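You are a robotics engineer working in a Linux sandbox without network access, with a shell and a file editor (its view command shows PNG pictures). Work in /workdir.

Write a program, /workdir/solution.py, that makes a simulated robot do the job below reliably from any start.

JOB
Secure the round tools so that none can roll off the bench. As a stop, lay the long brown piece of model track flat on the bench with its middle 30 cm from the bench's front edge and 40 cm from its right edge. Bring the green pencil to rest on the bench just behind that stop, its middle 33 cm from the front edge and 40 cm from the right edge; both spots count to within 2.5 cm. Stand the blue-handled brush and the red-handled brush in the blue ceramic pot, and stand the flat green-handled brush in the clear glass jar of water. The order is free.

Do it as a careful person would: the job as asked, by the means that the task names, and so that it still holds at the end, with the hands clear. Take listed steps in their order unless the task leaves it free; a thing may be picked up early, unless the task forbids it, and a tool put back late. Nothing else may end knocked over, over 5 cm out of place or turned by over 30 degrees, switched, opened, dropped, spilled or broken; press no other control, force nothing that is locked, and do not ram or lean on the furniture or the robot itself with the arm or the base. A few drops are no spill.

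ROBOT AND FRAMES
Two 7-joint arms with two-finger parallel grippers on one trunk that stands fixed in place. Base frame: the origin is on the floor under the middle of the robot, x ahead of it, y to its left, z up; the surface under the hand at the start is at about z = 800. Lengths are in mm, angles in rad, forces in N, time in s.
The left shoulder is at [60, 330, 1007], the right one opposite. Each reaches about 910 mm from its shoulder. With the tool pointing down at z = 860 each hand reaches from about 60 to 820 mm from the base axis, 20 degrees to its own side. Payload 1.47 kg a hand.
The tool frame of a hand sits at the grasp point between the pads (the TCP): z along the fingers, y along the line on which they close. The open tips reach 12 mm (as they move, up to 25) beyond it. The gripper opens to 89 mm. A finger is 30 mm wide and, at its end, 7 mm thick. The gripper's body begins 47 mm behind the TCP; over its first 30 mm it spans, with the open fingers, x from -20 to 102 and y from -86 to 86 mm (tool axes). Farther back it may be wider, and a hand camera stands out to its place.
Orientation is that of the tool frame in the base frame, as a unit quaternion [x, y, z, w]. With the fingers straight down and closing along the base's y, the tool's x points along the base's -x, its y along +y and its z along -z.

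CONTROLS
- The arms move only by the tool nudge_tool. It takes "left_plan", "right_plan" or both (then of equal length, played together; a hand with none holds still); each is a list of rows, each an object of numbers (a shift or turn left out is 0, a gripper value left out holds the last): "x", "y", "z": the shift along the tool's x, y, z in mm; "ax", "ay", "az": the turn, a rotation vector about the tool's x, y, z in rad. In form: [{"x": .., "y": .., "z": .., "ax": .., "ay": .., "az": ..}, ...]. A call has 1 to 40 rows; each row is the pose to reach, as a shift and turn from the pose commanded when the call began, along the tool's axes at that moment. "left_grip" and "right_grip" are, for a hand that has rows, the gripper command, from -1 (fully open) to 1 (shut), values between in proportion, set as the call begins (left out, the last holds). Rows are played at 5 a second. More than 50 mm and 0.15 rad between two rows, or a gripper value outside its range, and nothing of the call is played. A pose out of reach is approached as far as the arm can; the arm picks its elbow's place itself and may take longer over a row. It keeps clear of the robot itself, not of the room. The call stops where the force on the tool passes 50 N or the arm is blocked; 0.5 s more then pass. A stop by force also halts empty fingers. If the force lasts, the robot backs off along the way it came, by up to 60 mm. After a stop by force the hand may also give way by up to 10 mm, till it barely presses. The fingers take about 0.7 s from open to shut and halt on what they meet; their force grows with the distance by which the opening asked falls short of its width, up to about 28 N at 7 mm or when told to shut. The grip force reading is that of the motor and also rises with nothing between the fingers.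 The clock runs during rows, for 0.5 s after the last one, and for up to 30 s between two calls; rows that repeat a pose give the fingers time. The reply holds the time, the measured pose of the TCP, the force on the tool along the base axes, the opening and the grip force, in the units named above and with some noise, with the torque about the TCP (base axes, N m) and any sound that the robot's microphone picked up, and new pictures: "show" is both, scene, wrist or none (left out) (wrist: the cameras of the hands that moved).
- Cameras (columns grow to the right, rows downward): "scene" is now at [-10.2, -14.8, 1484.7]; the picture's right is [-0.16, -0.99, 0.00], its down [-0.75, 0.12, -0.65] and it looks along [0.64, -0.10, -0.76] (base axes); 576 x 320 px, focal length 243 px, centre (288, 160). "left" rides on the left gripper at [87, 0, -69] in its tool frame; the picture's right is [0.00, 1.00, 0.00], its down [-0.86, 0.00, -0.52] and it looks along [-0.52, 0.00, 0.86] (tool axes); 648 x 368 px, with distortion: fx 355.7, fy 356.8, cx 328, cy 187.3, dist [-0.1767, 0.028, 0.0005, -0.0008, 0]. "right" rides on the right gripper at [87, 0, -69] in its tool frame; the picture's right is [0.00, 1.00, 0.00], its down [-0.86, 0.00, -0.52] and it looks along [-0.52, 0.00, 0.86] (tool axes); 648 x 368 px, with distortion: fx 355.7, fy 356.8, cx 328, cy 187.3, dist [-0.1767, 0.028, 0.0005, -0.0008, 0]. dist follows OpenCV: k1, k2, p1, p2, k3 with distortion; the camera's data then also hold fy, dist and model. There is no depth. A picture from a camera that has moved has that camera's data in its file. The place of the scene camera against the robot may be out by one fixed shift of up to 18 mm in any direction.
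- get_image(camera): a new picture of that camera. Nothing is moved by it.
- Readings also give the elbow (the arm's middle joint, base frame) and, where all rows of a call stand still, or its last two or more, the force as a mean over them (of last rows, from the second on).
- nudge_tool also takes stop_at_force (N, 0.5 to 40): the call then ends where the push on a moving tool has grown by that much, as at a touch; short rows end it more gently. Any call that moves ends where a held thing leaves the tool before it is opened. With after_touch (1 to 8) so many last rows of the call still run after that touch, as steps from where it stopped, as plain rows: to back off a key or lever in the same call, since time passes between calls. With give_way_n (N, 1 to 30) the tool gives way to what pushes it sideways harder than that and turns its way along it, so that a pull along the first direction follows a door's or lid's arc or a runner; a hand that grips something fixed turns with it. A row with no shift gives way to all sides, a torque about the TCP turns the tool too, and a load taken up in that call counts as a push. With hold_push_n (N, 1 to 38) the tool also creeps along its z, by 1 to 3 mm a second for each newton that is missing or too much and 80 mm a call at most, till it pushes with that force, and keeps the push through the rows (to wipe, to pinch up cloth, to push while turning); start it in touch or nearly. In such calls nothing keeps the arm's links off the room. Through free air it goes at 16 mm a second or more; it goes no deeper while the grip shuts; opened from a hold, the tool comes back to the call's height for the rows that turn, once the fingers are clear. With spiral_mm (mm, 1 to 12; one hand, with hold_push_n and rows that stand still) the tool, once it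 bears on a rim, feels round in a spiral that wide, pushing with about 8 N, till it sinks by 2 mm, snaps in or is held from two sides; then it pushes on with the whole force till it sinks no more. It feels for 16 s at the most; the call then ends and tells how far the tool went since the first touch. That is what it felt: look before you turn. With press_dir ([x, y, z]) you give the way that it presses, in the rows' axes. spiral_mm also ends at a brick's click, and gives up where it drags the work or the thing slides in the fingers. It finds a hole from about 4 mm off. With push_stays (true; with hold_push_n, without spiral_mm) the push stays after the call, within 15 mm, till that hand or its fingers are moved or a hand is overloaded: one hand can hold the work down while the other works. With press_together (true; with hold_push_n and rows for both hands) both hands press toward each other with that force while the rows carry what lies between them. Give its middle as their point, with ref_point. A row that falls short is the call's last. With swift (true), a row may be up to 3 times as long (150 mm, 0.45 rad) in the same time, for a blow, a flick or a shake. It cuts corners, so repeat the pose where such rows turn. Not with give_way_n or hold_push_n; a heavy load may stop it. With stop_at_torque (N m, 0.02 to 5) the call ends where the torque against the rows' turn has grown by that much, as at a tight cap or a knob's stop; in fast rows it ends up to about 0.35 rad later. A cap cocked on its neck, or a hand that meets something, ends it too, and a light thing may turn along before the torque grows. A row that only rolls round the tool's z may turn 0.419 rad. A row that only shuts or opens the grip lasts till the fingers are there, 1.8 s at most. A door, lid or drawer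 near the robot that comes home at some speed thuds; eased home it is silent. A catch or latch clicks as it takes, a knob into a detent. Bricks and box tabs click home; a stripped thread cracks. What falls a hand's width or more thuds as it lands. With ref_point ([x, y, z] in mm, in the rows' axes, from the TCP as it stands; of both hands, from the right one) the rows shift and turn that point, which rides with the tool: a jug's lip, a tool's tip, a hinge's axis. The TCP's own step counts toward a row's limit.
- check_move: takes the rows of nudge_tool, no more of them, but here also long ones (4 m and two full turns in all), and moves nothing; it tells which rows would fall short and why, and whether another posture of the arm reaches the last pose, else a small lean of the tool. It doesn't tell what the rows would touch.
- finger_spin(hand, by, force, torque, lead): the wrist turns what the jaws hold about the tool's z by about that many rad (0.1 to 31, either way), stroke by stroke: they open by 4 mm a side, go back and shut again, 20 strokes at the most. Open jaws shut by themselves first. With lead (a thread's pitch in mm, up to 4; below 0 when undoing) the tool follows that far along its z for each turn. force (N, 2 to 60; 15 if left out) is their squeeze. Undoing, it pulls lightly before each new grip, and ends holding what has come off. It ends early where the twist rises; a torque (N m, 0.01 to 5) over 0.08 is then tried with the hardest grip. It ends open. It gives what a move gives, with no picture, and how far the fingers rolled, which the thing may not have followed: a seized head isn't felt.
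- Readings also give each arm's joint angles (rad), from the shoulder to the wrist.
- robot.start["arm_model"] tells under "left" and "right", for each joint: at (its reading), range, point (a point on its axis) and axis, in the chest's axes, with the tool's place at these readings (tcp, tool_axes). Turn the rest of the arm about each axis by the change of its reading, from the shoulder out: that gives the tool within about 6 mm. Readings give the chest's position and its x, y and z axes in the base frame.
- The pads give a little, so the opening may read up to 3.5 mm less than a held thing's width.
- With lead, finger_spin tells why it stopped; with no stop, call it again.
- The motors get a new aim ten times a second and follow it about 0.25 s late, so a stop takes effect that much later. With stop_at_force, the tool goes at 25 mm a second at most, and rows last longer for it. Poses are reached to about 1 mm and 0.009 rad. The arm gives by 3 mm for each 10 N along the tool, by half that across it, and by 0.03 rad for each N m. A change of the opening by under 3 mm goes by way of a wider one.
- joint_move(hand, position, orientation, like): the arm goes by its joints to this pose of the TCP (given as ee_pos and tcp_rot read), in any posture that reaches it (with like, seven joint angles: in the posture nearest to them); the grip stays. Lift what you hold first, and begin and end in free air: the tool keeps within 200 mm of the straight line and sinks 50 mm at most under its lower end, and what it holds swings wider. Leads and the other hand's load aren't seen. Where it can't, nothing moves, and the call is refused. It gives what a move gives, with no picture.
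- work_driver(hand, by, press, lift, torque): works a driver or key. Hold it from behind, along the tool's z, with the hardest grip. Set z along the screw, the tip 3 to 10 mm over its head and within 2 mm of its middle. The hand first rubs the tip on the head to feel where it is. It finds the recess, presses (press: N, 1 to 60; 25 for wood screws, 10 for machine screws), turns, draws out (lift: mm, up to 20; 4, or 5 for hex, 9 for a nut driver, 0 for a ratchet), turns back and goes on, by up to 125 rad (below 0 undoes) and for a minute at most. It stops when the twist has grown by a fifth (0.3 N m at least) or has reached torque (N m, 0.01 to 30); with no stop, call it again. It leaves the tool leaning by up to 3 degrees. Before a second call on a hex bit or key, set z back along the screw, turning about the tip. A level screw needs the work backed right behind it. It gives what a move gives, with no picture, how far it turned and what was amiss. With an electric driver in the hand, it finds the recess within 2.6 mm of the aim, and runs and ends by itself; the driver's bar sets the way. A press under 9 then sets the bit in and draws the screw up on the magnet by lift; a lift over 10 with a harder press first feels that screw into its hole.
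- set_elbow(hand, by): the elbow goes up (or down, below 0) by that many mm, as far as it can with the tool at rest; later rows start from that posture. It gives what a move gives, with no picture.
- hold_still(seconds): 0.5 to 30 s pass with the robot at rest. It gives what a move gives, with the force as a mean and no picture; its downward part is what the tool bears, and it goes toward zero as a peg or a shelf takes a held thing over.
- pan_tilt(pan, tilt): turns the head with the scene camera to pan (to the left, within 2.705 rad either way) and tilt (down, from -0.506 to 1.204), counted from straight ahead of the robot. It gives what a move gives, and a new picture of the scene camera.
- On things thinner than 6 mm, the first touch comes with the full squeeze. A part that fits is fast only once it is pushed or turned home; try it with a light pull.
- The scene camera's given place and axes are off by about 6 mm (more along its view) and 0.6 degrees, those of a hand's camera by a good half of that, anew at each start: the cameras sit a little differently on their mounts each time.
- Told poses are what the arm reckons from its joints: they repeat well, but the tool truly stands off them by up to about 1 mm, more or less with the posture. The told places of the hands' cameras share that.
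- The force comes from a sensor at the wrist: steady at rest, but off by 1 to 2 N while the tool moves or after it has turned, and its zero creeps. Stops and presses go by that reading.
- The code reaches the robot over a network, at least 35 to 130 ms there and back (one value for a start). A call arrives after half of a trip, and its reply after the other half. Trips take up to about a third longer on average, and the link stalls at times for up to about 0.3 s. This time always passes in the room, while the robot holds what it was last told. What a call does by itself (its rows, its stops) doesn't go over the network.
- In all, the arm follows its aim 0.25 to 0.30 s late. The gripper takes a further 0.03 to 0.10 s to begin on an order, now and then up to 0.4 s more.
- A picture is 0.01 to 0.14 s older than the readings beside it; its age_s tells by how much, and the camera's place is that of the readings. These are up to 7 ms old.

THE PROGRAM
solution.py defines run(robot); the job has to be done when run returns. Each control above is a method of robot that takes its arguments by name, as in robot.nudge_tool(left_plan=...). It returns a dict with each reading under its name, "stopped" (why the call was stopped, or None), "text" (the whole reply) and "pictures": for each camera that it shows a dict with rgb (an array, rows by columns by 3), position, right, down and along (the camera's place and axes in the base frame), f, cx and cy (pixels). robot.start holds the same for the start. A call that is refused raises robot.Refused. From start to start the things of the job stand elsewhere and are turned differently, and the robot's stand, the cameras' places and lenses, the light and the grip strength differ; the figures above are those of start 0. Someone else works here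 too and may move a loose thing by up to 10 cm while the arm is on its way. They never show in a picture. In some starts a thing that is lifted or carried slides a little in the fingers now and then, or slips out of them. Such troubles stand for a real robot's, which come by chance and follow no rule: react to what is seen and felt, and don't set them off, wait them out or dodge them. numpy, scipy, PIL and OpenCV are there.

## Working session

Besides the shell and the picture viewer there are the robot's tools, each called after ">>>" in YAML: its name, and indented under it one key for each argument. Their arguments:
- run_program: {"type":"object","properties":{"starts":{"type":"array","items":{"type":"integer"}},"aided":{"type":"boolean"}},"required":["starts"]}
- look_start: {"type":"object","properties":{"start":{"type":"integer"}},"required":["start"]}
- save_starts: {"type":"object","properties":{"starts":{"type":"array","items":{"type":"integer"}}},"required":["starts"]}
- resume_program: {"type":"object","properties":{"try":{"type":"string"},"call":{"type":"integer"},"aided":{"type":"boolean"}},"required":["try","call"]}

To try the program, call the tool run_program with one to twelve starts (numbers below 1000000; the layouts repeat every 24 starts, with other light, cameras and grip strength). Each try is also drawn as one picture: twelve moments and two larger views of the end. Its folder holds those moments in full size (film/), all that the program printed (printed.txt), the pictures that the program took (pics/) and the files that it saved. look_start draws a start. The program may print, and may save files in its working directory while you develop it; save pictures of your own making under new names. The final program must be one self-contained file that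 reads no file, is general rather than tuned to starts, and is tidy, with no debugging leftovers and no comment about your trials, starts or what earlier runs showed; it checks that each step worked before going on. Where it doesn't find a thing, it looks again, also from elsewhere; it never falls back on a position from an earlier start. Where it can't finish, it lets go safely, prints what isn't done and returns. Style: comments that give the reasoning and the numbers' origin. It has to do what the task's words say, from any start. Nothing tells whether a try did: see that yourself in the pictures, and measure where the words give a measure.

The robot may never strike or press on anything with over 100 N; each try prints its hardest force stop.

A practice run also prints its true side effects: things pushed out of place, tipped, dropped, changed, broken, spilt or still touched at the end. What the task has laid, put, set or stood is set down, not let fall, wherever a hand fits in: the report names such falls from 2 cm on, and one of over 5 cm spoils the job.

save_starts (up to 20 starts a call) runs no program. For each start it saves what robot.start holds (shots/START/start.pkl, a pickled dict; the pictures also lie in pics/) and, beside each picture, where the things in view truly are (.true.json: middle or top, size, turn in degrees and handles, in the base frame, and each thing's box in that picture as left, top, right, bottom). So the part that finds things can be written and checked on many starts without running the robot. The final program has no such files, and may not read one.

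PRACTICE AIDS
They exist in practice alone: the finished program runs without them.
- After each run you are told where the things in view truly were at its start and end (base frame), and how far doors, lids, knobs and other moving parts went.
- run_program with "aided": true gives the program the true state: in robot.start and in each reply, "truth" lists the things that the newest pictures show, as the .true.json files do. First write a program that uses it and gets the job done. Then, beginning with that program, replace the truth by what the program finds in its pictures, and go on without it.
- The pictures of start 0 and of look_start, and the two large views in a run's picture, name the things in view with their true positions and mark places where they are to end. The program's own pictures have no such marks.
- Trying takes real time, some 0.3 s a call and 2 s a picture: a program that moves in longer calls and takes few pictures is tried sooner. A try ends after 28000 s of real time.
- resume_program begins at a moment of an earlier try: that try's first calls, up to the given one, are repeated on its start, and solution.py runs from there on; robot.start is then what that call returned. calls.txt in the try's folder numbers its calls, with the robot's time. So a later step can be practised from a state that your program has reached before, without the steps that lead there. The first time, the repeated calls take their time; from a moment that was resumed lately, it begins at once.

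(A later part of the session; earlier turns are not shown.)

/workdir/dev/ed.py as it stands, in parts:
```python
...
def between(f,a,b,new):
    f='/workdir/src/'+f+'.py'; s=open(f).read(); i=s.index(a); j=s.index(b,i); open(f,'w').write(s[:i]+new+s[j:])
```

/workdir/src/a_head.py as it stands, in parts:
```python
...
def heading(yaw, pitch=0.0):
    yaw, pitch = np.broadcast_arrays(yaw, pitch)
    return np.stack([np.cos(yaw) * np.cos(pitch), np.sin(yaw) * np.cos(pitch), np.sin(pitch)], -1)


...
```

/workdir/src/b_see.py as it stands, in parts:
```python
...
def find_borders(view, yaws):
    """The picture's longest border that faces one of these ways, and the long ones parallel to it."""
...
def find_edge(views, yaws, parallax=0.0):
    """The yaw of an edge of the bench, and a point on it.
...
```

```bash
cd /workdir && cat src/e_job.py
```

```text
# ---------------------------------------------------------------------------------------------
# The job

def survey_axes(hand, x, y, tilt):
    """The camera is on the robot's side, turned just enough to spare the last joint."""
    side = SIDE[hand]
    outward = side * np.arctan2(y - 330 * side, x - 60)
    return tool_axes(np.pi + side * max(0, outward + 0.55), tilt)


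def survey_poses(*stops):
    """A stop is x, the tool's tilt and the y of the left and of the right hand.  At z = 1080 the fingers
    are over the tallest standing brush, and a picture covers about 450 by 750 mm."""
    return [{hand: make_pose([x, y, 1080], survey_axes(hand, x, y, tilt)) for hand, y in zip(SIDE, ys)}
            for x, tilt, *ys in stops]


# The survey ends far out, looking inward from both sides, to see behind what stands at the back.
# The second one looks from other places, for when something was not found.
SURVEY = survey_poses((300, 0.35, 130, -430), (300, 0.35, 400, -60), (520, 0.15, 400, -60), (520, 0.15, 130, -330))
SURVEY += [{hand: make_pose([650, 250 * side, 1080], tool_axes(1.8 * side)) for hand, side in SIDE.items()}]
SECOND_SURVEY = survey_poses((600, 0.0, 250, -200), (400, 0.3, 20, -450), (430, 0.3, 250, -200), (250, 0.45, 560, 60))


def vessel_poses(hand, centre):
    """Three views from nearly over a vessel, where a brush shows its length whichever way it leans.  With
    the camera 360 mm up, the fingers are well over the brush's end."""
    turns = np.array([look_pose(axes, centre + 360 * UP, 0) for axes in tool_axes(np.arange(12) * np.pi / 6, 0.3)])
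    ease, roll, _, _ = arm_shape(hand, turns)
    pose = turns[np.argmax(ease - 0.1 * abs(roll))]
    aside = pose[:3, 1]
    return [{hand: drawn_in(hand, shifted(pose, by))} for by in (70 * aside, 60 * np.cross(UP, aside), -70 * aside)]


def other_hand(hand):
    return "left" if hand == "right" else "right"


def rest_pose(hand):
    """Out at the hand's own side, where it is in nobody's way, with the last joint near its middle."""
    return make_pose([250, 610 * SIDE[hand], 1130], tool_axes(1.0 * SIDE[hand]))


class Job:
    def __init__(self, robot):
        self.robot, self.hands = robot, Hands(robot)
        self.bench = self.relief = None
        self.rods = {}              # kind: where it was last seen
        self.standing = set()       # the kinds among these that stand in their vessel
        self.vessels = {}           # name: middle of its foot
        self.held = {}              # hand: the thing in it, in the tool's frame
        self.resting = set()
        self.filled = set()         # the vessels in which a brush has been let go
        self.taken_at = None        # the pose in which the last thing was gripped
        self.misses = []            # points at which a grasp failed, or from which a vessel was not seen
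        self.tries = dict.fromkeys(KINDS, 0)

    # ----- what is where

    def survey(self):
        """Looks over the bench afresh; nothing that was seen earlier is kept but the bench's edges."""
        for hand in SIDE:
            if self.hands.pose(hand)[2, 3] < 1040:
                self.rest(hand)
        views = [view for name in sorted(self.filled & set(self.vessels)) for view in self.vessel_views(name)]
        for stops in (SURVEY, SECOND_SURVEY):
            views += self.tour(stops)
            self.bench = self.bench or find_bench(views)
            if self.bench:
                self.locate(views)
                if len(self.rods) == len(KINDS) and len(self.vessels) == len(VESSELS):
                    break
        if not self.bench:
            raise Setback("the bench's edges were not found")
        self.relief = Relief(self.bench)
        for view in views:
            self.relief.carve(view)
        for name, centre in self.vessels.items():
            self.relief.forget(centre, VESSELS[name].radius + 12)
        for kind, rod in self.rods.items():
            if kind not in self.standing:
                self.relief.forget(rod.points(), kind.radius + 8)

    def vessel_views(self, name):
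        hand = "left" if self.vessels[name][1] > 0 else "right"
        self.rest(other_hand(hand))
        self.rise(hand)
        return self.tour(vessel_poses(hand, self.vessels[name]))

    def tour(self, stops):
        """Pictures of the hand cameras at each stop, with the fingers shut since they hide less that way."""
        shots = {hand: [] for hand in stops[0]}
        self.resting -= set(shots)
        for stop in stops:
            self.hands.play({hand: glide(hand, self.hands.pose(hand), stop[hand]) for hand in stop}, opening=0, step=45)
            if max(map(self.hands.opening, stop)) > 1:
                self.hands.play({hand: [self.hands.pose(hand)] * 5 for hand in stop}, opening=0)
            for hand in stop:
                shots[hand].append((self.robot.get_image(camera=hand)["pictures"][hand], self.hands.pose(hand)))
        views = []
        for hand, taken in shots.items():
            if hand not in self.hands.correction:
                self.hands.correction[hand] = camera_correction([View(picture) for picture, _ in taken], taken[0][1])
            views += [View(picture, tool, 0, self.hands.correction[hand]) for picture, tool in taken]
        return views

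    def locate(self, views):
        self.rods, self.standing, self.vessels = {}, set(), {}
        everywhere = self.bench.point(*grid(np.arange(10, 750, 6.0), np.arange(10, 1150, 6.0)))
        for name, vessel in VESSELS.items():
            centre = find_vessel(views, vessel, everywhere, 6)
            if centre is not None:
                self.vessels[name] = centre
        for kind in KINDS:
            rod = find_lying(views, kind, self.bench)
            if kind.vessel in self.vessels and (rod is None or kind.vessel in self.filled):
                upright = find_standing(views, kind, self.vessels[kind.vessel])
                # If it fits both ways, it is as more pictures have it.
                if upright and (rod is None or sum(handle_scores(views, upright) ** 2 - handle_scores(views, rod) ** 2) > 0):
                    rod = upright
                    self.standing.add(kind)
            if rod is not None:
                self.rods[kind] = rod

    def done(self, kind):
        if kind.vessel or kind not in self.rods:
            return kind in self.standing
        rod = self.rods[kind]
        off = np.linalg.norm((rod.middle - self.bench.point(*kind.spot))[:2])
        return off < GOAL_TOLERANCE and abs(rod.along @ self.bench.back) < 0.2

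    def room(self, without=None, wary_of=None):
        """The obstacles.  A vessel to be wary of counts as 100 mm wider, since it may have been moved."""
        clouds = [self.relief.points()]
        for kind, rod in self.rods.items():
            if kind is not without:
                across = kind.radius * heading(rod.yaw + np.pi / 2)
                clouds += [rod.points() + offset for offset in (across, -across, kind.height * UP)]
        for name, centre in self.vessels.items():
            vessel = VESSELS[name]
            yaw, z = grid(np.arange(0, 6.28, 0.2), np.linspace(0, vessel.rim, 10))
            clouds.append(centre + vessel.radius * heading(yaw) + np.outer(z, UP))
            if name == wary_of:
                yaw, out, z = grid(np.arange(0, 6.28, 0.1), np.arange(0, 101, 10), np.linspace(0, vessel.rim, 6))
                clouds.append(centre + (vessel.radius + out)[:, None] * heading(yaw) + np.outer(z, UP))
        return Room(np.concatenate(clouds))

    # ----- getting about

    def travel(self, hand, end, opening=None):
        """Takes a hand to a pose to look from, or as near to it as room and reach allow."""
        way = self.room().route(hand, self.hands.pose(hand), end, opening or self.hands.opening(hand), self.held.get(hand))
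        if way is None:
            raise Setback("no clear way")
        self.resting.discard(hand)
        stopped = self.hands.play({hand: way}, opening, step=45)
        if stopped:
            raise Setback(stopped)

    def rise(self, hand):
        """Lifts an empty hand over all that stands on the bench, straight up at first."""
        pose = self.hands.pose(hand)
        rise = 1060 - pose[2, 3]
        if rise > 0:
            self.hands.play({hand: [shifted(pose, min(50, rise) * UP), drawn_in(hand, shifted(pose, rise * UP))]}, step=45)

    def rest(self, hand):
        """Takes an empty hand out of the way, and sets the arm back to a plain elbow-up posture."""
        if hand in self.resting:
            return
        self.rise(hand)
        end = rest_pose(hand)
        self.hands.play({hand: glide(hand, self.hands.pose(hand), end)}, step=45)
        if self.hands.pose(hand)[2, 3] > 1040:
            try:
                self.hands.now = self.robot.joint_move(
                    hand=hand, position=end[:3, 3].tolist(), orientation=Rotation.from_matrix(end[:3, :3]).as_quat().tolist(),
                    like=[-0.9, -0.4, -0.1, 1.9, 0.0, 1.8, 0.0])
            except self.robot.Refused as refusal:
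                print(f"The {hand} arm keeps its posture: {refusal}")
        self.resting.add(hand)

    # ----- choosing

    def deliveries(self, room, hand, held, places):
        """Ways to bring a held thing to its goal, the best first."""
        kind = held.kind
        if kind.vessel:
            ways = standings(room, hand, held, self.vessels[kind.vessel], places)
        else:       # along the front edge, so that the track stops the pencil over its whole length
            ways = layings(room, hand, held, [self.bench.point(*kind.spot)] * 2, self.bench.yaw + np.array([-1, 1]) * np.pi / 2)
        for way in ways:
            way.cost += sum(np.linalg.norm(way.approach[:3, 3] - miss) < 60 for miss in self.misses)
        return sorted((way for way in ways if np.isfinite(way.cost)), key=lambda way: way.cost)

    def places(self, kind):
        if not kind.vessel:
            return None
        others = [self.rods[other] for other in self.standing if other.vessel == kind.vessel]
        return standing_places(kind, self.vessels[kind.vessel], others)

    def stopovers(self, room, hand, held, near):
        """Ways to lay a held thing down on a free part of the bench, from where it is easy to take again."""
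        kind = held.kind
        front, right, yaws = grid(np.arange(90, 400, 50.0), np.arange(120, 860, 60.0), np.arange(12) * np.pi / 6)
        middles = self.bench.point(front, right)
        points = middles[:, None] + np.linspace(-0.5, 0.5, 12)[:, None] * kind.length * heading(yaws)[:, None]
        goals = self.bench.point(*grid(np.arange(280, 351, 10.0), np.arange(310, 491, 10.0)))
        gap = np.minimum(room.tree.query(points)[0], cKDTree(goals).query(points)[0] + 15).min(1)
        # The next grasp is judged by the arm that would make it: the vessel's own, where there is one.
        target = self.vessels[kind.vessel] if kind.vessel in self.vessels else self.bench.point(*(kind.spot or (300, 400)))
        taker = "left" if target[1] > 0 else "right"
        again = np.tile(np.eye(4), (len(yaws), 1, 1))
        again[:, :3, :3], again[:, :3, 3] = tool_axes(yaws + np.pi, 0.65 if kind.vessel else 0), middles + 60 * UP
        inset = self.bench.inset(points).min(1)
        costs = (2 * (1 - arm_shape(taker, again)[0]) + 3 * np.exp(-gap / 20) + 3 * np.exp(-inset / 40)
                 + (np.linalg.norm(middles - near, axis=1) + np.linalg.norm(middles - target, axis=1)) / 800)
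        costs[(gap < 25) | (inset < 40)] = np.inf
        ways = []
        for yaw in np.unique(yaws):         # one for each turn, so that the choice is not all alike
            best = [k for k in np.argsort(costs) if yaws[k] == yaw][:12]
            options = layings(room, hand, held, middles[best], yaws[best])
            for way, k in zip(options, best):
                way.cost += costs[k]
            ways.append(min(options, key=lambda way: way.cost))
        return sorted((way for way in ways if np.isfinite(way.cost)), key=lambda way: way.cost)

    def choose(self, kind, direct):
        """The best grasp from which the arm can go on to the goal, or else to a stopover."""
        rod, room = self.rods[kind], self.room(kind)
        places = self.places(kind) if direct else None
        plans, legs = [], {}
        for cost, grasp in grasps(room, rod, direct and bool(kind.vessel), self.misses)[:8]:
            hand, pose = grasp.hand, grasp.pose(rod)
            held = rod.moved(np.linalg.inv(pose))
            ways = self.deliveries(room, hand, held, places) if direct else self.stopovers(room, hand, held, rod.middle)
            plans += [(cost + way.cost + 0.01 * len(glide(hand, pose, way.approach)) + 0.15 * rank, grasp, held, way)
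                      for rank, way in enumerate(ways[:8])]
        for _, grasp, held, way in sorted(plans, key=lambda plan: plan[0])[:40]:
            hand, pose = grasp.hand, grasp.pose(rod)
            if grasp not in legs:
                there = room.route(hand, self.hands.pose(hand), grasp.look(rod), grasp.opening)
                down = [[shifted(pose, lift * UP)] for lift in (55, 0)]
                legs[grasp] = [there, *down] if there and self.hands.can(hand, there, *down) else None
            onward = legs[grasp] and room.route(hand, shifted(pose, HOVER * UP), way.approach, 2 * kind.radius, held)
            if onward and self.hands.can(hand, *legs[grasp], onward, *way.legs()):
                return grasp
        return None

    # ----- taking

    def look_closely(self, grasp, kind):
        """Measures the thing from above; tells whether it lies as the grasp was planned for."""
        expected = self.rods[kind]
        self.travel(grasp.hand, grasp.look(expected), grasp.opening)
        view = self.hands.view(grasp.hand)
        self.relief.carve(view)
        rod = next(iter(sightings(view, kind, self.bench)), None)
        if rod is None or rod.score < 0.6:
            raise Setback("it is no longer there")
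        if kind is TRACK and rod.along @ expected.along < 0:        # its ends are alike
            rod = Rod(kind, rod.at(kind.length), -rod.along, rod.score)
        self.rods[kind] = rod
        return np.linalg.norm(rod.points() - expected.points(), axis=1).max() < 12

    def take(self, grasp, kind):
        hand, hands, rod = grasp.hand, self.hands, self.rods[kind]
        hover = shifted(grasp.pose(rod), HOVER * UP)
        hands.move(hand, [shifted(hover, 27 * UP)], step=25)
        self.misses.append(rod.at(grasp.at))
        if hands.feel(hand, [hover], 5, 6):
            raise Setback("the hand met something on its way down")
        # The last look is from too near to judge the length; it centres the fingers and shows a late move.
        near = fit_lying(hands.view(hand), kind, rod.middle, [rod.yaw], np.arange(-30, 31, 3.0))
        shift = near.middle - rod.middle
        if near.score < 0.4 or np.linalg.norm(shift) > 20:
            raise Setback("it is not between the fingers")
        rod = Rod(kind, rod.foot + shift - (shift @ rod.along) * rod.along, rod.along, rod.score)
        pose = grasp.pose(rod)
        # A thin thing is only gripped well with the tips right down on what it lies on, so feel for that.
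        if not hands.feel(hand, [shifted(pose, 16 * UP), shifted(pose, 7 * UP)], 4, 5):
            hands.feel(hand, [shifted(pose, -5 * UP)], 1.5, 3)
        raised = max(0, hands.pose(hand)[2, 3] - pose[2, 3] - 2)
        if raised > 12:
            raise Setback("the fingers came down on something")
        if self.bench.inset(rod.at(grasp.at)) < grasp.opening / 2 + 8:      # lest a finger catch on the edge
            hands.move(hand, [shifted(hands.pose(hand), 1.5 * UP)])
        hands.grip(hand, 0)
        if not self.grips(hand, kind):
            raise Setback("the fingers shut on the wrong width")
        self.misses.pop()
        held = rod.moved(np.linalg.inv(shifted(hands.pose(hand), -raised * UP)))
        held.foot[1], held.along = 0, unit(held.along * (1, 0, 1))      # the fingers have centred it
        self.held[hand], self.taken_at = held, hands.pose(hand)
        del self.rods[kind]
        hands.move(hand, [shifted(hands.pose(hand), HOVER * UP)], step=8)
        self.check_grip(hand)

    def grips(self, hand, kind):
        """The opening may read 3.5 mm low, and handles taper."""
        return 2 * kind.radius - 6 < self.hands.opening(hand) < 2 * kind.radius + 4

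    def check_grip(self, hand):
        if not self.grips(hand, self.held[hand].kind):
            raise Setback("it slipped out of the fingers")

    # ----- delivering

    def carry(self, hand, ways, room):
        """Brings the held thing to the start of the first of the deliveries that the arm can make."""
        held = self.held[hand]
        for way in ways[:14]:
            route = room.route(hand, self.hands.pose(hand), way.approach, self.hands.opening(hand), held)
            if route and self.hands.can(hand, route, *way.legs()):
                self.hands.move(hand, route, step=32)
                self.check_grip(hand)
                return way
        raise Setback("there is no way to put it there")

    def lay(self, hand, ways):
        """Lowers the held thing until it bears on the bench, lets go and measures where it lies."""
        hands, held = self.hands, self.held[hand]
        kind = held.kind
        way = self.carry(hand, ways, self.room())
        touched = hands.feel(hand, [way.approach, way.entry], 5, 6)
        self.check_grip(hand)
        # What hangs askew in the fingers touches early; a firmer push sets it level.
        for force in (3, 8):
            if touched and hands.pose(hand)[2, 3] < way.final[2, 3] + 6:
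                break
            touched = hands.feel(hand, [shifted(way.final, -6 * UP)], 1.5, force)
        if hands.pose(hand)[2, 3] > way.final[2, 3] + 12:
            raise Setback("it came down on something")
        rod = self.let_go(hand)
        hands.move(hand, [shifted(hands.pose(hand), 30 * UP)], step=10)
        self.travel(hand, look_pose(way.final[:3, :3], rod.middle, LOOK_DISTANCE), 2 * kind.radius + 24)
        seen = sightings(hands.view(hand), kind, self.bench)
        if not seen:
            del self.rods[kind]
            raise Setback("it is not where it was laid")
        self.rods[kind] = seen[0]

    def let_go(self, hand):
        held = self.held.pop(hand)
        self.rods[held.kind] = held.moved(self.hands.pose(hand))
        self.hands.grip(hand, self.hands.opening(hand) + PLAY)
        return self.rods[held.kind]

    def aim(self, hand):
        """Measures the vessel from just short of it.  Gives the delivery for what it sees, or None if the hand
        has to come again because the vessel has been moved."""
        held, tool = self.held[hand], self.hands.pose(hand)
        kind, name = held.kind, held.kind.vessel
        x, y = grid(*[np.arange(-132, 133, 4.0)] * 2)
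        around, views = self.vessels[name] + np.stack([x, y, 0 * x], -1), [self.hands.view(hand, held)]
        centre = find_vessel(views, VESSELS[name], around, 4)
        if centre is None or np.linalg.norm(centre - self.vessels[name]) > 10:      # look from its other side too
            aside = (self.vessels[name] - tool[:3, 3]) @ tool[:3, 1]
            self.travel(hand, drawn_in(hand, shifted(tool, 2 * aside * tool[:3, 1] + 30 * UP)))
            centre = find_vessel(views + [self.hands.view(hand, held)], VESSELS[name], around, 4)
        if centre is None:
            self.misses.append(tool[:3, 3])
            raise Setback(f"the {name} is not in sight")
        shift, self.vessels[name] = centre - self.vessels[name], centre
        for other in self.standing:
            if other.vessel == name:
                self.rods[other].foot += shift
        if np.linalg.norm(shift) > 25:
            return None
        room, here, yaw = self.room(), self.hands.pose(hand), held.moved(tool).yaw
        for way in self.deliveries(room, hand, held, [p for p in self.places(kind) if abs(wrap(p[0] - yaw)) < 0.3]):
            swing = glide(hand, here, shifted(way.entry, SLIDE * UP))
            if room.clearance(hand, swing, self.hands.opening(hand), held).min() > 1 and self.hands.can(hand, swing, *way.legs()[1:]):
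                return way
        return None

    def in_vessel(self, hand):
        """Whether something hides the bench on both sides of the held brush's foot, as its vessel would."""
        view = self.hands.view(hand)
        along, aside = grid(np.arange(15, 41, 5.0), (-18, -15, -12, 12, 15, 18))
        beside = apply(self.hands.pose(hand), self.held[hand].at(along) + np.outer(aside, (0, 1, 0)))
        return view.read(beside, view.bare())[0].mean() < 0.8

    def stand(self, hand):
        """Lowers the held brush to the floor of its vessel, lets it lean on the rim and looks at it."""
        hands, kind = self.hands, self.held[hand].kind
        for _ in range(3):
            ways = self.deliveries(self.room(), hand, self.held[hand], self.places(kind))
            self.carry(hand, ways, self.room(wary_of=kind.vessel))
            way = self.aim(hand)
            if way is None:
                continue
            hands.move(hand, [shifted(way.entry, SLIDE * UP)], step=15, turn=0.09)
            touched = hands.feel(hand, [way.entry, shifted(way.final, 12 * UP)], 3, 3)
            touched = touched or hands.feel(hand, [shifted(way.final, -9 * UP)], 1.5, 2.5)
            self.check_grip(hand)
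            depth = VESSELS[kind.vessel].rim - VESSELS[kind.vessel].floor
            if hands.pose(hand)[2, 3] < way.final[2, 3] + depth / 2 and self.in_vessel(hand):
                break
            # It stopped on the rim, on the other brush or beside the vessel.  This lift takes it clear.
            hands.move(hand, [shifted(hands.pose(hand), (depth + 10) * UP)], step=10)
        else:
            raise Setback(f"it does not go into the {kind.vessel}")
        self.let_go(hand)
        self.standing.add(kind)
        self.filled.add(kind.vessel)
        hands.play({hand: [way.away]}, step=10)
        centre, views = self.vessels[kind.vessel], self.vessel_views(kind.vessel)
        for other in [other for other in self.standing if other.vessel == kind.vessel]:
            rod = find_standing(views, other, centre)
            if rod is not None:
                self.rods[other] = rod
            elif other is kind:
                self.standing.remove(kind)
                del self.rods[kind]
                raise Setback(f"it is not seen standing in the {kind.vessel}")

    # ----- the whole

    def in_the_way(self, kind):
        """Another long thing that lies on this one's spot, if there is one."""
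        if kind.spot:
            spot = cKDTree(self.bench.point(kind.spot[0], kind.spot[1] + np.linspace(-0.5, 0.5, 24) * kind.length))
            for other, rod in self.rods.items():
                if other is not kind and not self.done(other) and spot.query(rod.points())[0].min() < 35:
                    return other
        return None

    def handle(self, kind):
        """Brings a thing to its goal, or, if no arm can do that in one go, to a place from which one can."""
        for hand in SIDE:
            self.rest(hand)
        for attempt in range(5):
            grasp = self.choose(kind, direct=True)
            direct = grasp is not None
            grasp = grasp or self.choose(kind, direct=False)
            # Where no grasp seems to work, a closer look places the thing better and shows more free space.
            looker = grasp or vantage_points(self.rods[kind])[attempt]
            hand = looker.hand
            self.rest(other_hand(hand))
            if self.look_closely(looker, kind) and grasp:
                break
        else:
            raise Setback("no grasp can be reached")
        self.take(grasp, kind)
        if not direct:
            self.put_aside(hand)
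        elif kind.vessel:
            self.stand(hand)
        else:
            self.lay(hand, self.deliveries(self.room(), hand, self.held[hand], None))

    def put_aside(self, hand):
        """Lays the held thing on a stopover, or failing that back where it was."""
        ways = self.stopovers(self.room(), hand, self.held[hand], self.hands.pose(hand)[:3, 3])
        self.lay(hand, ways + [Delivery(0.0, *laying_poses(self.taken_at))])

    def free_hands(self):
        """After a setback: what is still held is laid down, and the fingers are lifted clear."""
        for hand in SIDE:
            held = self.held.get(hand)
            if held is not None and self.grips(hand, held.kind):
                try:
                    self.put_aside(hand)
                except Setback as setback:
                    print(f"Laying the {held.kind.name} aside: {setback}.")
            if hand in self.held and self.grips(hand, held.kind):       # then right here, on whatever is below
                self.hands.feel(hand, [shifted(self.hands.pose(hand), (BENCH_Z - self.hands.pose(hand)[2, 3]) * UP)], 3, 3)
                self.let_go(hand)
            self.held.pop(hand, None)
            pose = self.hands.pose(hand)
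            if pose[2, 3] < BENCH_Z + 100:
                if self.hands.opening(hand) < 22:
                    self.hands.grip(hand, self.hands.opening(hand) + PLAY)
                self.hands.play({hand: [shifted(pose, 70 * UP)]}, step=15)

    def next_kind(self):
        """Track and pencil come first, while no brush sticks up in the hands' way; but what lies on a spot
        comes before the thing that belongs there, and what has failed three times waits for the others."""
        ready = [kind for kind in KINDS if kind in self.rods and not self.done(kind) and self.tries[kind] < 9
                 and (kind.spot or kind.vessel in self.vessels)]
        if not ready:
            return None
        kind = min(ready, key=lambda kind: self.tries[kind] // 3)
        blocker = self.in_the_way(kind)
        return blocker if blocker in ready else kind

    def work(self):
        """Goes on until a fresh survey shows that all is done, or that nothing more can be done."""
        while True:
            self.survey()
            if self.next_kind() is None:
                return
            try:
                while (kind := self.next_kind()) is not None:
                    self.tries[kind] += 1
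                    self.handle(kind)
            except (Setback, self.robot.Refused) as setback:
                print(f"The {kind.name}: {setback}.")
                self.free_hands()


def run(robot):
    job = Job(robot)
    try:
        job.work()
    except (Setback, robot.Refused) as setback:
        print(f"Giving up: {setback}.")
        job.free_hands()
    for hand in SIDE:
        job.rest(hand)
    undone = [kind.name for kind in KINDS if not job.done(kind)]
    print("Not done: " + ", ".join(undone) + "." if undone else "All five things are in place.")
```

```bash
cd /workdir && cat dev/e_edge.py dev/off.py dev/dbg.py dev/ed.py build.sh; ls runs | tail -20
```

```text
import sys,glob; sys.path.insert(0,'/workdir/dev')
from off import *
for run in sorted(glob.glob('/workdir/runs/0*/shots.pkl')):
    run=run.split('/')[-2]
    if run<sys.argv[1]: continue
    S=shots(run); corr={s['hand']:s['corr'] for s in S[10:][::-1]}
    V=[View(s['pic'],s['tool'],0,corr.get(s['hand'],np.zeros(3))) for s in S[:10]]
    b=find_bench(V); o=f'{run} '+(f'{b.corner[:2].round()} {np.degrees(b.yaw):.1f}' if b else 'None')
    for yaws,ax in ((np.pi+np.radians([-1,0,1]),0),(np.radians([-91,-90,-89]),1)):
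        B=sorted([x for v in V for x in find_borders(v,yaws)],key=lambda x:x.point[ax]); G=[]
        for x in B:
            if G and abs(G[-1][-1].point[ax]-x.point[ax])<12: G[-1].append(x)
            else: G.append([x])
        o+=' || '+' '.join(f"{np.mean([x.point[ax] for x in g]):.0f}:"+'+'.join(f'{x.length:.0f}' for x in g) for g in G if max(x.length for x in g)>140)
    print(o,flush=True)
"""offline helpers: load the program without dbg, rebuild a Job from a run's first survey"""
import pickle,numpy as np,cv2,types,sys
from PIL import Image
np.set_printoptions(precision=2,suppress=True,linewidth=200)
src=''.join(open(f'/workdir/src/{n}.py').read() for n in ('a_head','b_see','c_move','d_plan','e_job'))
M=types.ModuleType('M'); sys.modules['M']=M; exec(compile(src,'solution_src','exec'),M.__dict__)
globals().update({k:v for k,v in M.__dict__.items() if not k.startswith('__')})
NAME={'track':'long model track','pencil':'pencil','green-handled brush':'flat paintbrush','blue-handled brush':'round paintbrush','red-handled brush':'stubby paintbrush','pot':'stick pot','jar':'rinse jar'}
def shots(run): return pickle.load(open(f'/workdir/runs/{run}/shots.pkl','rb'))
def view(s): return View(s['pic'],s['tool'],s['opening'],s['corr'])
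def truth(s,name):
    return next((t for t in s['truth'] or [] if t['name']==NAME[name]),None)
def job_from(run):
    S=shots(run); corr={s['hand']:s['corr'] for s in S[10:][::-1]}
    first=[s for s in S if s['ctx'][:1]==['survey']][:10]
    views=[View(s['pic'],s['tool'],0,corr.get(s['hand'],np.zeros(3))) for s in first]
    class R: start={h+k:v for h in SIDE for k,v in (('_ee_pos',[300,0,1100]),('_tcp_rot',[0,1,0,0]))}
    j=Job(R); todo=[views]; j.tour=lambda stops: todo.pop() if todo else []
    j.survey(); return j,views,S
def relief_png(j,out,scale=6):
    h=j.relief.height; im=cv2.applyColorMap((np.sqrt(h/330)*255).astype(np.uint8),cv2.COLORMAP_JET)[...,::-1]; im=np.where(h[...,None]>0,im,0).astype(np.uint8)
    im=np.ascontiguousarray(np.kron(im[::-1,::-1],np.ones((scale,scale,1),np.uint8)))
    def px(p): return (int((h.shape[1]-.5-(p[1]+620)/8)*scale),int((h.shape[0]-.5-(p[0]-100)/8)*scale))
    for r in j.rods.values(): cv2.line(im,px(r.foot),px(r.at(r.kind.length)),(255,255,255),2); cv2.circle(im,px(r.foot),4,(255,0,255),-1)
    for c in j.vessels.values(): cv2.circle(im,px(c),4*scale,(255,255,255),1)
    for i in range(0,h.shape[0],5):
        for k in range(0,h.shape[1],5):
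            if 25<h[i,k]<330: cv2.putText(im,f'{h[i,k]:.0f}',tuple(np.array(px(j.relief.ground[i,k]))-[10,-4]),0,0.33,(255,255,255),1)
    Image.fromarray(im).save(out)


# ===== development instrumentation (never part of the final file) =====
import pickle, time, traceback, functools
np.set_printoptions(precision=1, suppress=True, linewidth=200)
_NAME={'track':'long model track','pencil':'pencil','green-handled brush':'flat paintbrush','blue-handled brush':'round paintbrush','red-handled brush':'stubby paintbrush','pot':'stick pot','jar':'rinse jar'}
_SPYHELD=False; _LOG=open('log.txt','w'); _TR={}; _SHOTS=[]; _N=[0]; _CTX=[]
def _log(*a): print(*a,file=_LOG,flush=True)
class _Spy:
    def __init__(s,r): s._r=r; s.start=r.start; s.Refused=r.Refused; s._note(r.start); s.job=None
    def _note(s,r):
        for t in r.get('truth',[]): _TR[t['name']]=t
    def __getattr__(s,name):
        def call(**k):
            _N[0]+=1
            try: r=getattr(s._r,name)(**k)
            except s.Refused as e: _log(f'  #{_N[0]} {name} REFUSED {e}'); raise
            s._note(r)
            if name=='check_move': _log(f'  #{_N[0]} check',[x for x in k],r['text'][:230].replace('(1 is at the shoulder)',''))
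            elif name=='get_image':
                h=k['camera']; j=s.job
                _SHOTS.append(dict(n=_N[0],hand=h,pic=r['pictures'][h],tool=j.hands.pose(h),opening=j.hands.opening(h),corr=j.hands.correction.get(h,np.zeros(3)).copy(),truth=r.get('truth'),ctx=list(_CTX),held={a:(b.kind.name,b.foot.copy(),b.along.copy()) for a,b in j.held.items()}))
                _log(f'  #{_N[0]} image',h)
            else:
                for h in SIDE:
                    if h+'_plan' in k or k.get('hand')==h:
                        _log(f'  #{_N[0]} {name[:5]} {h} n{len(k.get(h+"_plan",[]))} t{r["t"]} p{r[h+"_ee_pos"]} w{r[h+"_grip_width"]} F{r[h+"_force"]} q{np.round(r[h+"_joint angles"],1)} m{arm_shape(h,make_pose(r[h+"_ee_pos"],Rotation.from_quat(r[h+"_tcp_rot"]).as_matrix()))[1]:.1f} ez{r[h+"_elbow"][2]:.0f}',(r['stopped'] or '')[:150].replace('the force on the tool changed by as much as was asked','TOUCH').split('; the commanded')[0],*[f'{a}={b}' for a,b in r.items() if 'sound' in a or 'hear' in a])
            if name=='nudge_tool' and _SPYHELD and 'truth' in s.start:
                for h,held in s.job.held.items():
                    if h+'_plan' in k:
                        rr=s._r.get_image(camera=h); t=[t for t in rr.get('truth',[]) if t['name']==_NAME[held.kind.name]]
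                        T=make_pose(r[h+"_ee_pos"],Rotation.from_quat(r[h+"_tcp_rot"]).as_matrix()); m=held.moved(T)
                        _SHOTS.append(dict(n=_N[0],hand=h,pic=rr['pictures'][h],tool=T,opening=r[h+'_grip_width'],corr=s.job.hands.correction[h].copy(),truth=rr.get('truth'),ctx=list(_CTX)+['spy'],held={h:(held.kind.name,held.foot.copy(),held.along.copy())}))
                        if t: _log('    held err (tool)',(np.array(t[0]['centre'])-m.middle)@T[:3,:3],'tilt',t[0]['tilt'],'vs',round(np.degrees(np.arcsin(abs(m.along[2])))))
            return r
        return call
def _rod(r):
    if r is None: return 'None'
    t=_TR.get(_NAME[r.kind.name]); o=f'{r.kind.name} mid{r.middle} yaw{np.degrees(r.yaw):.0f} pitch{np.degrees(np.arcsin(r.along[2])):.0f} s{r.score:.2f}'
    return o+(f' ERR{r.middle-t["centre"]} true yaw{t["yaw"]} tilt{t["tilt"]}' if t else '')
def _trace(cls,name,after=None):
    f=getattr(cls,name)
    @functools.wraps(f)
    def g(self,*a,**k):
        _log('>',name,*[getattr(x,'name',x) for x in a if isinstance(x,(Kind,str,bool,Grasp))],k or ''); _CTX.append(name); t=time.process_time()
        try: r=f(self,*a,**k)
        except Setback as e: _log('! SETBACK in',name,e); raise
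        finally: _CTX.pop()
        if after: after(self,r,*a)
        if time.process_time()-t>3: _log('<',name,f'cpu {time.process_time()-t:.1f}')
        return r
    setattr(cls,name,g)
def _state(j,*_):
    _log('= bench',j.bench.corner,round(np.degrees(j.bench.yaw),1),'corr',j.hands.correction)
    for r in j.rods.values(): _log('=',_rod(r),'STANDING' if r.kind in j.standing else '')
    for n,c in j.vessels.items(): _log('=',n,c,*(['ERR',(c-_TR[_NAME[n]]['centre'])[:2]] if _NAME[n] in _TR else []))
def _heldnow(j,h):
    if h in j.held: _log('= held',j.held[h].foot,j.held[h].along*100,_rod(j.held[h].moved(j.hands.pose(h))))
_trace(Job,'survey',_state); _trace(Job,'choose',lambda j,r,*a:_log('= chose',r)); _trace(Job,'look_closely',lambda j,r,g,k:_log('=',r,_rod(j.rods[k])))
_trace(Job,'take',lambda j,r,g,k:_heldnow(j,g.hand)); _trace(Job,'lay',_state); _trace(Job,'stand',_state); _trace(Job,'rest'); _trace(Job,'carry',lambda j,r,*a:_log('= cost',round(r.cost,2),'final',r.final[:3,3],r.final[:3,2]*100))
_trace(Job,'aim',lambda j,r,h:(_heldnow(j,h),_log('= vessels',j.vessels,'final',r and r.final[:3,3]))); _trace(Job,'let_go'); _trace(Job,'free_hands'); _trace(Job,'handle')
_run=run; _init=Job.__init__
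def _init2(self,robot): robot.job=self; _init(self,robot)
Job.__init__=_init2
def run(robot):
    try: _run(_Spy(robot))
    except BaseException: _log(traceback.format_exc()); raise
    finally: pickle.dump(_SHOTS,open('shots.pkl','wb'))
def sub(f,a,b):
    f='/workdir/src/'+f+'.py'; s=open(f).read(); assert s.count(a)==1,(f,a,s.count(a)); open(f,'w').write(s.replace(a,b))
def between(f,a,b,new):
    f='/workdir/src/'+f+'.py'; s=open(f).read(); i=s.index(a); j=s.index(b,i); open(f,'w').write(s[:i]+new+s[j:])
#!/bin/sh
cd /workdir; cat src/a_head.py src/b_see.py src/c_move.py src/d_plan.py src/e_job.py > solution.py
[ "$1" = dbg ] && cat dev/dbg.py >> solution.py
python3 -m py_compile solution.py && wc -l solution.py
011_start27
011_start28
011_start8
011_start9
012_start11
012_start27
012_start3
012_start4
013_start48
013_start49
013_start50
013_start53
013_start54
013_start55
014_start50
014_start54
014_start55
014_start56
014_start57
014_start58
```

```bash
cd /workdir && time python dev/e_edge.py 009 2>&1 | cut -c1-330
```

```text
009_start1 [ 187. -442.] -0.6 || 192:559+665+248+301+126+287 || -446:275+153+281+252 449:184
009_start2 [ 241. -444.] 0.2 || 180:147+124 239:536+679+339+125+411+202 320:124+70+173+91+62 || -593:193 -579:148 -444:114+277+305+289 448:191
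009_start3 [ 188. -450.] -0.1 || 190:562+681+337+242+61+186 471:141+86+61 || -450:286+224+265+155+177+162 449:178
009_start4 [ 189. -446.] -0.0 || -134:156 190:692+724+242+545+234+330 417:183+78 || -446:161+273+285+276 449:180 474:201
010_start1 [ 187. -442.] -0.5 || 192:560+662+247+310 || -445:154+272+278+279 -228:85+79+167 450:183
010_start2 [ 239. -444.] 0.0 || 180:127+148 241:540+673+337+85+399+71+82 320:120+171+79+65+95 441:70+232 || -587:190+146 -444:278+113+300+293 -227:177 448:193
010_start5 [ 189. -276.] -0.1 || 190:715+544+292+322 || -598:144 -497:182+254 -276:210+88+81 448:183
010_start6 [ 189. -444.] -0.1 || 190:555+318+702+251 || -582:172 -445:165+291+313+305 -227:198+82+77 449:197
010_start7 [ 187. -450.] 0.0 || 187:484+252+652+315 270:166+130+77+115 436:192 471:142+98+74 || -584:146 -450:290+161+248+276 -229:74+186+87 450:178
011_start10 [ 191. -393.] 0.0 || 192:572+638+202+350 409:188 || -578:142 -564:190 -394:236+130+86+325+280 449:181
011_start11 [ 185. -452.] -0.2 || 187:560+688+254+316 || -582:201 -452:297+233+161+274 -230:81+170+76 451:193
011_start27 [ 189. -449.] 0.0 || 189:577+699+351+247 || -594:188+195 -449:268+288+154+263 -228:78+86+188 444:190
011_start28 [ 188. -455.] 0.0 || 188:711+240+588+337 410:190 472:147+74+124+74 || -584:145 -455:316+243+163+284 -223:191+86+84 450:188
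011_start8 [ 190. -398.] 0.0 || 191:655+198+296+561 || -581:163 -566:173 -398:284+132+222+76+337 450:196
011_start9 [ 190. -446.] 0.0 || 190:589+670+344+248 || -581:144 -446:162+281+264+272 -223:178+82+73 450:181
012_start11 [ 185. -452.] -0.2 || 187:560+688+254+316 || -584:199 -452:296+231+161+278 -230:86+172+78 451:193
012_start27 [ 189. -449.] 0.0 || 189:577+694+349+251 || -600:180 -587:187 -449:267+153+292+270 -229:86+84+195 445:193
012_start3 [ 188. -450.] -0.1 || 189:686+561+331+242 || -584:149 -450:274+244+152+265 -228:194+80+75 450:186
012_start4 [ 189. -447.] -0.1 || 190:691+546+241+322 414:183 || -448:284+158+288+281 -226:178+84+67 448:184
013_start48 [ 192. -454.] 0.0 || 192:548+317+215+667 || -454:201+225+284+161 -223:76+195+93 451:199
013_start49 [ 190. -448.] 0.0 || 190:241+663+551+331 || -588:152 -448:299+161+282+255 -224:163+92+86 447:181
013_start50 [ 244. -452.] 0.4 || 183:148+160 243:330+698+520+91+393+76+66 322:63+110+67+144+100 || -601:216 -588:177 -451:274+306+280+101 -227:182 447:199
013_start53 [ 190. -276.] 0.0 || 190:690+295+552+341 || -602:153 -500:188+283 -274:189+81+80 448:179
013_start54 [ 189. -451.] -0.2 || 191:259+721+568+318 || -451:277+203+137+196 -226:163 450:183
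013_start55 [ 187. -446.] 0.0 || 188:328+490+609+241 269:114+166+122+86+65 436:191 || -589:87+153 -446:278+158+286+253 -221:194+84+89 450:191
014_start50 [ 242. -451.] 0.3 || 182:153+157 243:328+693+394+95+522+76+65 321:65+144+110+69+97 523:72+143+91+69 || -594:214+171 -450:253+310+107+283 -227:182 448:197
014_start54 [ 190. -452.] -0.1 || 191:730+259+568+324 || -452:287+204+137+191 -221:169+92 450:190
014_start55 [ 191. -449.] 0.5 || 187:330+492+625+239 267:60+117+165+108+89 437:190 || -588:88+155 -446:160+277+257+290 -220:191+82+92 449:189
014_start56 [ 189. -401.] -0.0 || 190:597+209+671+336 || -587:257 -573:280 -401:341+277+128+229+86 450:176
014_start57 [ 188. -448.] 0.0 || 188:594+237+332+689 || -599:183 -583:202 -448:271+166+278+288 -226:80+189+84 449:181
014_start58 [ 194. -400.] 0.3 || 191:345+544+638+216 411:189 || -584:241 -569:260 -398:240+128+276+313+88 445:174
real	0m42.424s
user	0m41.699s
sys	0m0.745s
```

```bash
cd /workdir && cat > /tmp/e1.py <<'EOF'
from ed import *
between('b_see','def find_edge(views','def find_bench','''def find_edge(views, yaws, parallax=0.0):
    """The yaw of an edge of the bench and a point on it, where two pictures agree on a long border.

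    Things on the bench make borders that are short, or long in one picture at most.  The floor makes long ones
    with the wall and with the robot's stand, but these lie outside the true edge, and the wall's shifts when
    the camera moves across it."""
    borders = [border for view in views for border in find_borders(view, yaws)]
    groups = []
    for border in borders:
        normal = heading(border.yaw)
        group = [other for other in borders if abs((other.point - border.point) @ normal) < 12]
        eyes = [other.eye @ normal for other in group if other.length > 140]
        if len(eyes) > 1 and np.ptp(eyes) >= parallax:
            weights = np.array([other.length for other in group])
            groups.append((weights.sum(), np.average([other.yaw for other in group], weights=weights ** 2),
                           np.average([other.point for other in group], axis=0, weights=weights)))
    longest = max((group[0] for group in groups), default=0)
    return min((group[1:] for group in groups if group[0] > 0.6 * longest),
               key=lambda edge: edge[1] @ heading(np.mean(yaws)), default=None)


''')
EOF
PYTHONPATH=dev python /tmp/e1.py && python dev/e_edge.py 009 2>&1 | cut -d'|' -f1 | paste - - - 
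```

```text
009_start1 [ 187. -442.] -0.6 	009_start2 [ 241. -444.] 0.2 	009_start3 [ 188. -450.] -0.1 
009_start4 [ 189. -446.] -0.0 	010_start1 [ 187. -442.] -0.5 	010_start2 [ 239. -444.] 0.0 
010_start5 None 	010_start6 [ 189. -444.] -0.1 	010_start7 [ 187. -450.] 0.0 
011_start10 [ 191. -393.] 0.0 	011_start11 [ 185. -452.] -0.2 	011_start27 [ 189. -449.] 0.0 
011_start28 [ 188. -455.] 0.0 	011_start8 [ 190. -398.] 0.0 	011_start9 [ 190. -446.] 0.0 
012_start11 [ 185. -452.] -0.2 	012_start27 [ 189. -449.] 0.0 	012_start3 [ 188. -450.] -0.1 
012_start4 [ 189. -447.] -0.1 	013_start48 [ 192. -454.] 0.0 	013_start49 [ 190. -448.] 0.0 
013_start50 [ 244. -452.] 0.4 	013_start53 None 	013_start54 [ 189. -451.] -0.2 
013_start55 [ 187. -446.] 0.0 	014_start50 [ 242. -451.] 0.3 	014_start54 [ 190. -452.] -0.1 
014_start55 [ 191. -449.] 0.5 	014_start56 [ 189. -401.] -0.0 	014_start57 [ 188. -448.] 0.0 
014_start58 [ 194. -400.] 0.3 		
```

```bash
cd /workdir && grep -n "^=\|^!\|^> handle\|^> choose" runs/014_start50/log.txt | cut -c1-170 | sed -n 1,70p
```

```text
22:= bench [ 241.5 -449.6  800. ] 0.3 corr {'left': array([ 4.4, -4.3,  0. ]), 'right': array([-2.3,  3.1,  0. ])}
23:= track mid[ 450.5 -144.9  802. ] yaw91 pitch0 s0.98 
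24:= pencil mid[254.9 -90.  804. ] yaw-90 pitch0 s0.97 
25:= green-handled brush mid[711.7 192.4 806. ] yaw173 pitch0 s0.98 
26:= blue-handled brush mid[369.2  20.2 804. ] yaw-34 pitch0 s0.95 
27:= red-handled brush mid[ 766.5 -120.8  804. ] yaw-82 pitch0 s0.81 
28:= pot [281.4 337.8 800. ]
29:= jar [607.1  95.6 800. ]
31:> handle track 
38:> choose track {'direct': True}
41:= chose Grasp(hand='right', facing=1, tilt=0, at=87, opening=40)
46:= True track mid[ 449.7 -145.4  802. ] yaw90 pitch0 s0.93
55:= held [87.1  0.  23.5] [-100.    -0.    -0.1] track mid[ 449.2 -145.6  828.9] yaw90 pitch-0 s0.93
60:= cost 0.02 final [539.6 -48.1 825.4] [   0.    -0.1 -100. ]
68:= bench [ 241.5 -449.6  800. ] 0.3 corr {'left': array([ 4.4, -4.3,  0. ]), 'right': array([-2.3,  3.1,  0. ])}
69:= pencil mid[254.9 -90.  804. ] yaw-90 pitch0 s0.97 
70:= green-handled brush mid[711.7 192.4 806. ] yaw173 pitch0 s0.98 
71:= blue-handled brush mid[369.2  20.2 804. ] yaw-34 pitch0 s0.95 
72:= red-handled brush mid[ 766.5 -120.8  804. ] yaw-82 pitch0 s0.81 
73:= track mid[544.7 -47.9 802. ] yaw90 pitch0 s0.97 
74:= pot [281.4 337.8 800. ]
75:= jar [607.1  95.6 800. ]
76:> handle pencil 
82:> choose pencil {'direct': True}
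83:= chose None
84:> choose pencil {'direct': False}
87:= chose Grasp(hand='left', facing=-1, tilt=0, at=86, opening=32)
92:= True pencil mid[252.5 -83.2 804. ] yaw-89 pitch0 s0.93
102:= held [-85.9   0.   21.7] [100.   -0.    0.3] pencil mid[252.2 -83.2 832.2] yaw-89 pitch-0 s0.93
107:= cost 0.66 final [ 430.3 -208.5  825.9] [   0.1   -0.2 -100. ]
115:= bench [ 241.5 -449.6  800. ] 0.3 corr {'left': array([ 4.4, -4.3,  0. ]), 'right': array([-2.3,  3.1,  0. ])}
116:= green-handled brush mid[711.7 192.4 806. ] yaw173 pitch0 s0.98 
117:= blue-handled brush mid[369.2  20.2 804. ] yaw-34 pitch0 s0.95 
118:= red-handled brush mid[ 766.5 -120.8  804. ] yaw-82 pitch0 s0.81 
119:= track mid[544.7 -47.9 802. ] yaw90 pitch0 s0.97 
120:= pencil mid[ 432.  -207.1  804. ] yaw-59 pitch0 s0.92 
121:= pot [281.4 337.8 800. ]
122:= jar [607.1  95.6 800. ]
123:> handle pencil 
129:> choose pencil {'direct': True}
130:= chose None
131:> choose pencil {'direct': False}
134:= chose Grasp(hand='right', facing=1, tilt=0, at=86, opening=32)
139:= True pencil mid[ 431.8 -210.4  804. ] yaw-59 pitch0 s0.98
148:= held [85.7  0.  21.1] [-100.    -0.     0.2] pencil mid[ 432.6 -209.9  831.9] yaw-59 pitch0 s0.98
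153:= cost 0.44 final [ 430.5 -209.   825.2] [  -0.1    0.2 -100. ]
161:= bench [ 241.5 -449.6  800. ] 0.3 corr {'left': array([ 4.4, -4.3,  0. ]), 'right': array([-2.3,  3.1,  0. ])}
162:= green-handled brush mid[711.7 192.4 806. ] yaw173 pitch0 s0.98 
163:= blue-handled brush mid[369.2  20.2 804. ] yaw-34 pitch0 s0.95 
164:= red-handled brush mid[ 766.5 -120.8  804. ] yaw-82 pitch0 s0.81 
165:= track mid[544.7 -47.9 802. ] yaw90 pitch0 s0.97 
166:= pencil mid[ 431.4 -206.9  804. ] yaw119 pitch0 s0.97 
167:= pot [281.4 337.8 800. ]
168:= jar [607.1  95.6 800. ]
169:> handle pencil 
175:> choose pencil {'direct': True}
176:= chose None
177:> choose pencil {'direct': False}
180:= chose Grasp(hand='right', facing=1, tilt=0, at=86, opening=32)
185:= True pencil mid[ 431.6 -207.6  804. ] yaw119 pitch0 s0.97
194:= held [85.9  0.  21.4] [-100.     0.    -0.2] pencil mid[ 431.5 -207.4  832.4] yaw119 pitch0 s0.97
199:= cost 0.44 final [ 430.4 -208.7  825.2] [   0.1   -0.2 -100. ]
207:= bench [ 241.5 -449.6  800. ] 0.3 corr {'left': array([ 4.4, -4.3,  0. ]), 'right': array([-2.3,  3.1,  0. ])}
208:= green-handled brush mid[711.7 192.4 806. ] yaw173 pitch0 s0.98 
209:= blue-handled brush mid[369.2  20.2 804. ] yaw-34 pitch0 s0.95 
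210:= red-handled brush mid[ 766.5 -120.8  804. ] yaw-82 pitch0 s0.81 
211:= track mid[544.7 -47.9 802. ] yaw90 pitch0 s0.97 
212:= pencil mid[ 434.1 -205.9  804. ] yaw120 pitch0 s0.97 
213:= pot [281.4 337.8 800. ]
214:= jar [607.1  95.6 800. ]
```

```bash
cd /workdir && grep -n "^=\|^!\|^> handle\|image" runs/014_start56/log.txt | cut -c1-150 | sed -n 8,45p; cat dev/sh.py | head -20
```

```text
17:  #12 image right
20:  #14 image left
21:  #15 image right
24:  #17 image left
25:  #18 image right
28:  #20 image left
29:  #21 image right
32:  #23 image left
33:  #24 image right
36:  #26 image left
37:  #27 image right
38:= bench [ 189.1 -579.2  800. ] -0.0 corr {'left': array([-1.3,  2.2,  0. ]), 'right': array([-2. , -0.7,  0. ])}
39:= track mid[ 352.4 -335.2  802. ] yaw90 pitch0 s0.93 
40:= pencil mid[329.  -12.6 804. ] yaw-90 pitch0 s0.96 
41:= green-handled brush mid[495.7 272.3 806. ] yaw-103 pitch0 s0.93 
42:= blue-handled brush mid[ 327.8 -185.6  804. ] yaw-25 pitch0 s0.89 
43:= red-handled brush mid[703.4 -54.7 804. ] yaw-88 pitch0 s0.76 
44:= pot [338.5 293.7 800. ]
45:= jar [702.7 110.5 800. ]
47:> handle track 
57:= chose Grasp(hand='right', facing=-1, tilt=0, at=87, opening=40)
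61:  #35 image right
62:! SETBACK in look_closely it is no longer there
63:! SETBACK in handle it is no longer there
72:  #40 image left
73:  #41 image right
76:  #43 image left
77:  #44 image right
80:  #46 image left
81:  #47 image right
84:  #49 image left
85:  #50 image right
88:  #52 image left
89:  #53 image right
92:  #55 image left
93:  #56 image right
96:  #58 image left
97:  #59 image right
"""sh.py run out.png cols  n1 n2 ... | ctx:NAME  -> montage of the program's pictures"""
import sys,pickle,numpy as np,cv2
from PIL import Image
run,out,cols=sys.argv[1],sys.argv[2],int(sys.argv[3])
S=pickle.load(open(run+'/shots.pkl','rb'))
sel=[]
for a in sys.argv[4:]:
    if a.startswith('ctx:'): sel+=[s for s in S if s['ctx'] and s['ctx'][-1]==a[4:]]
    else: sel+=[s for s in S if s['n']==int(a)]
sel=sel[:12]
ims=[]
for s in sel:
    im=np.ascontiguousarray(np.asarray(s['pic']['rgb'],np.uint8)).copy()
    cv2.putText(im,f"#{s['n']} {s['hand']}",(5,18),0,0.6,(255,255,0),2); ims.append(im)
while len(ims)%cols: ims.append(np.zeros_like(ims[0]))
Image.fromarray(np.vstack([np.hstack(ims[i:i+cols]) for i in range(0,len(ims),cols)])).save(out)
print([s['n'] for s in sel])
```

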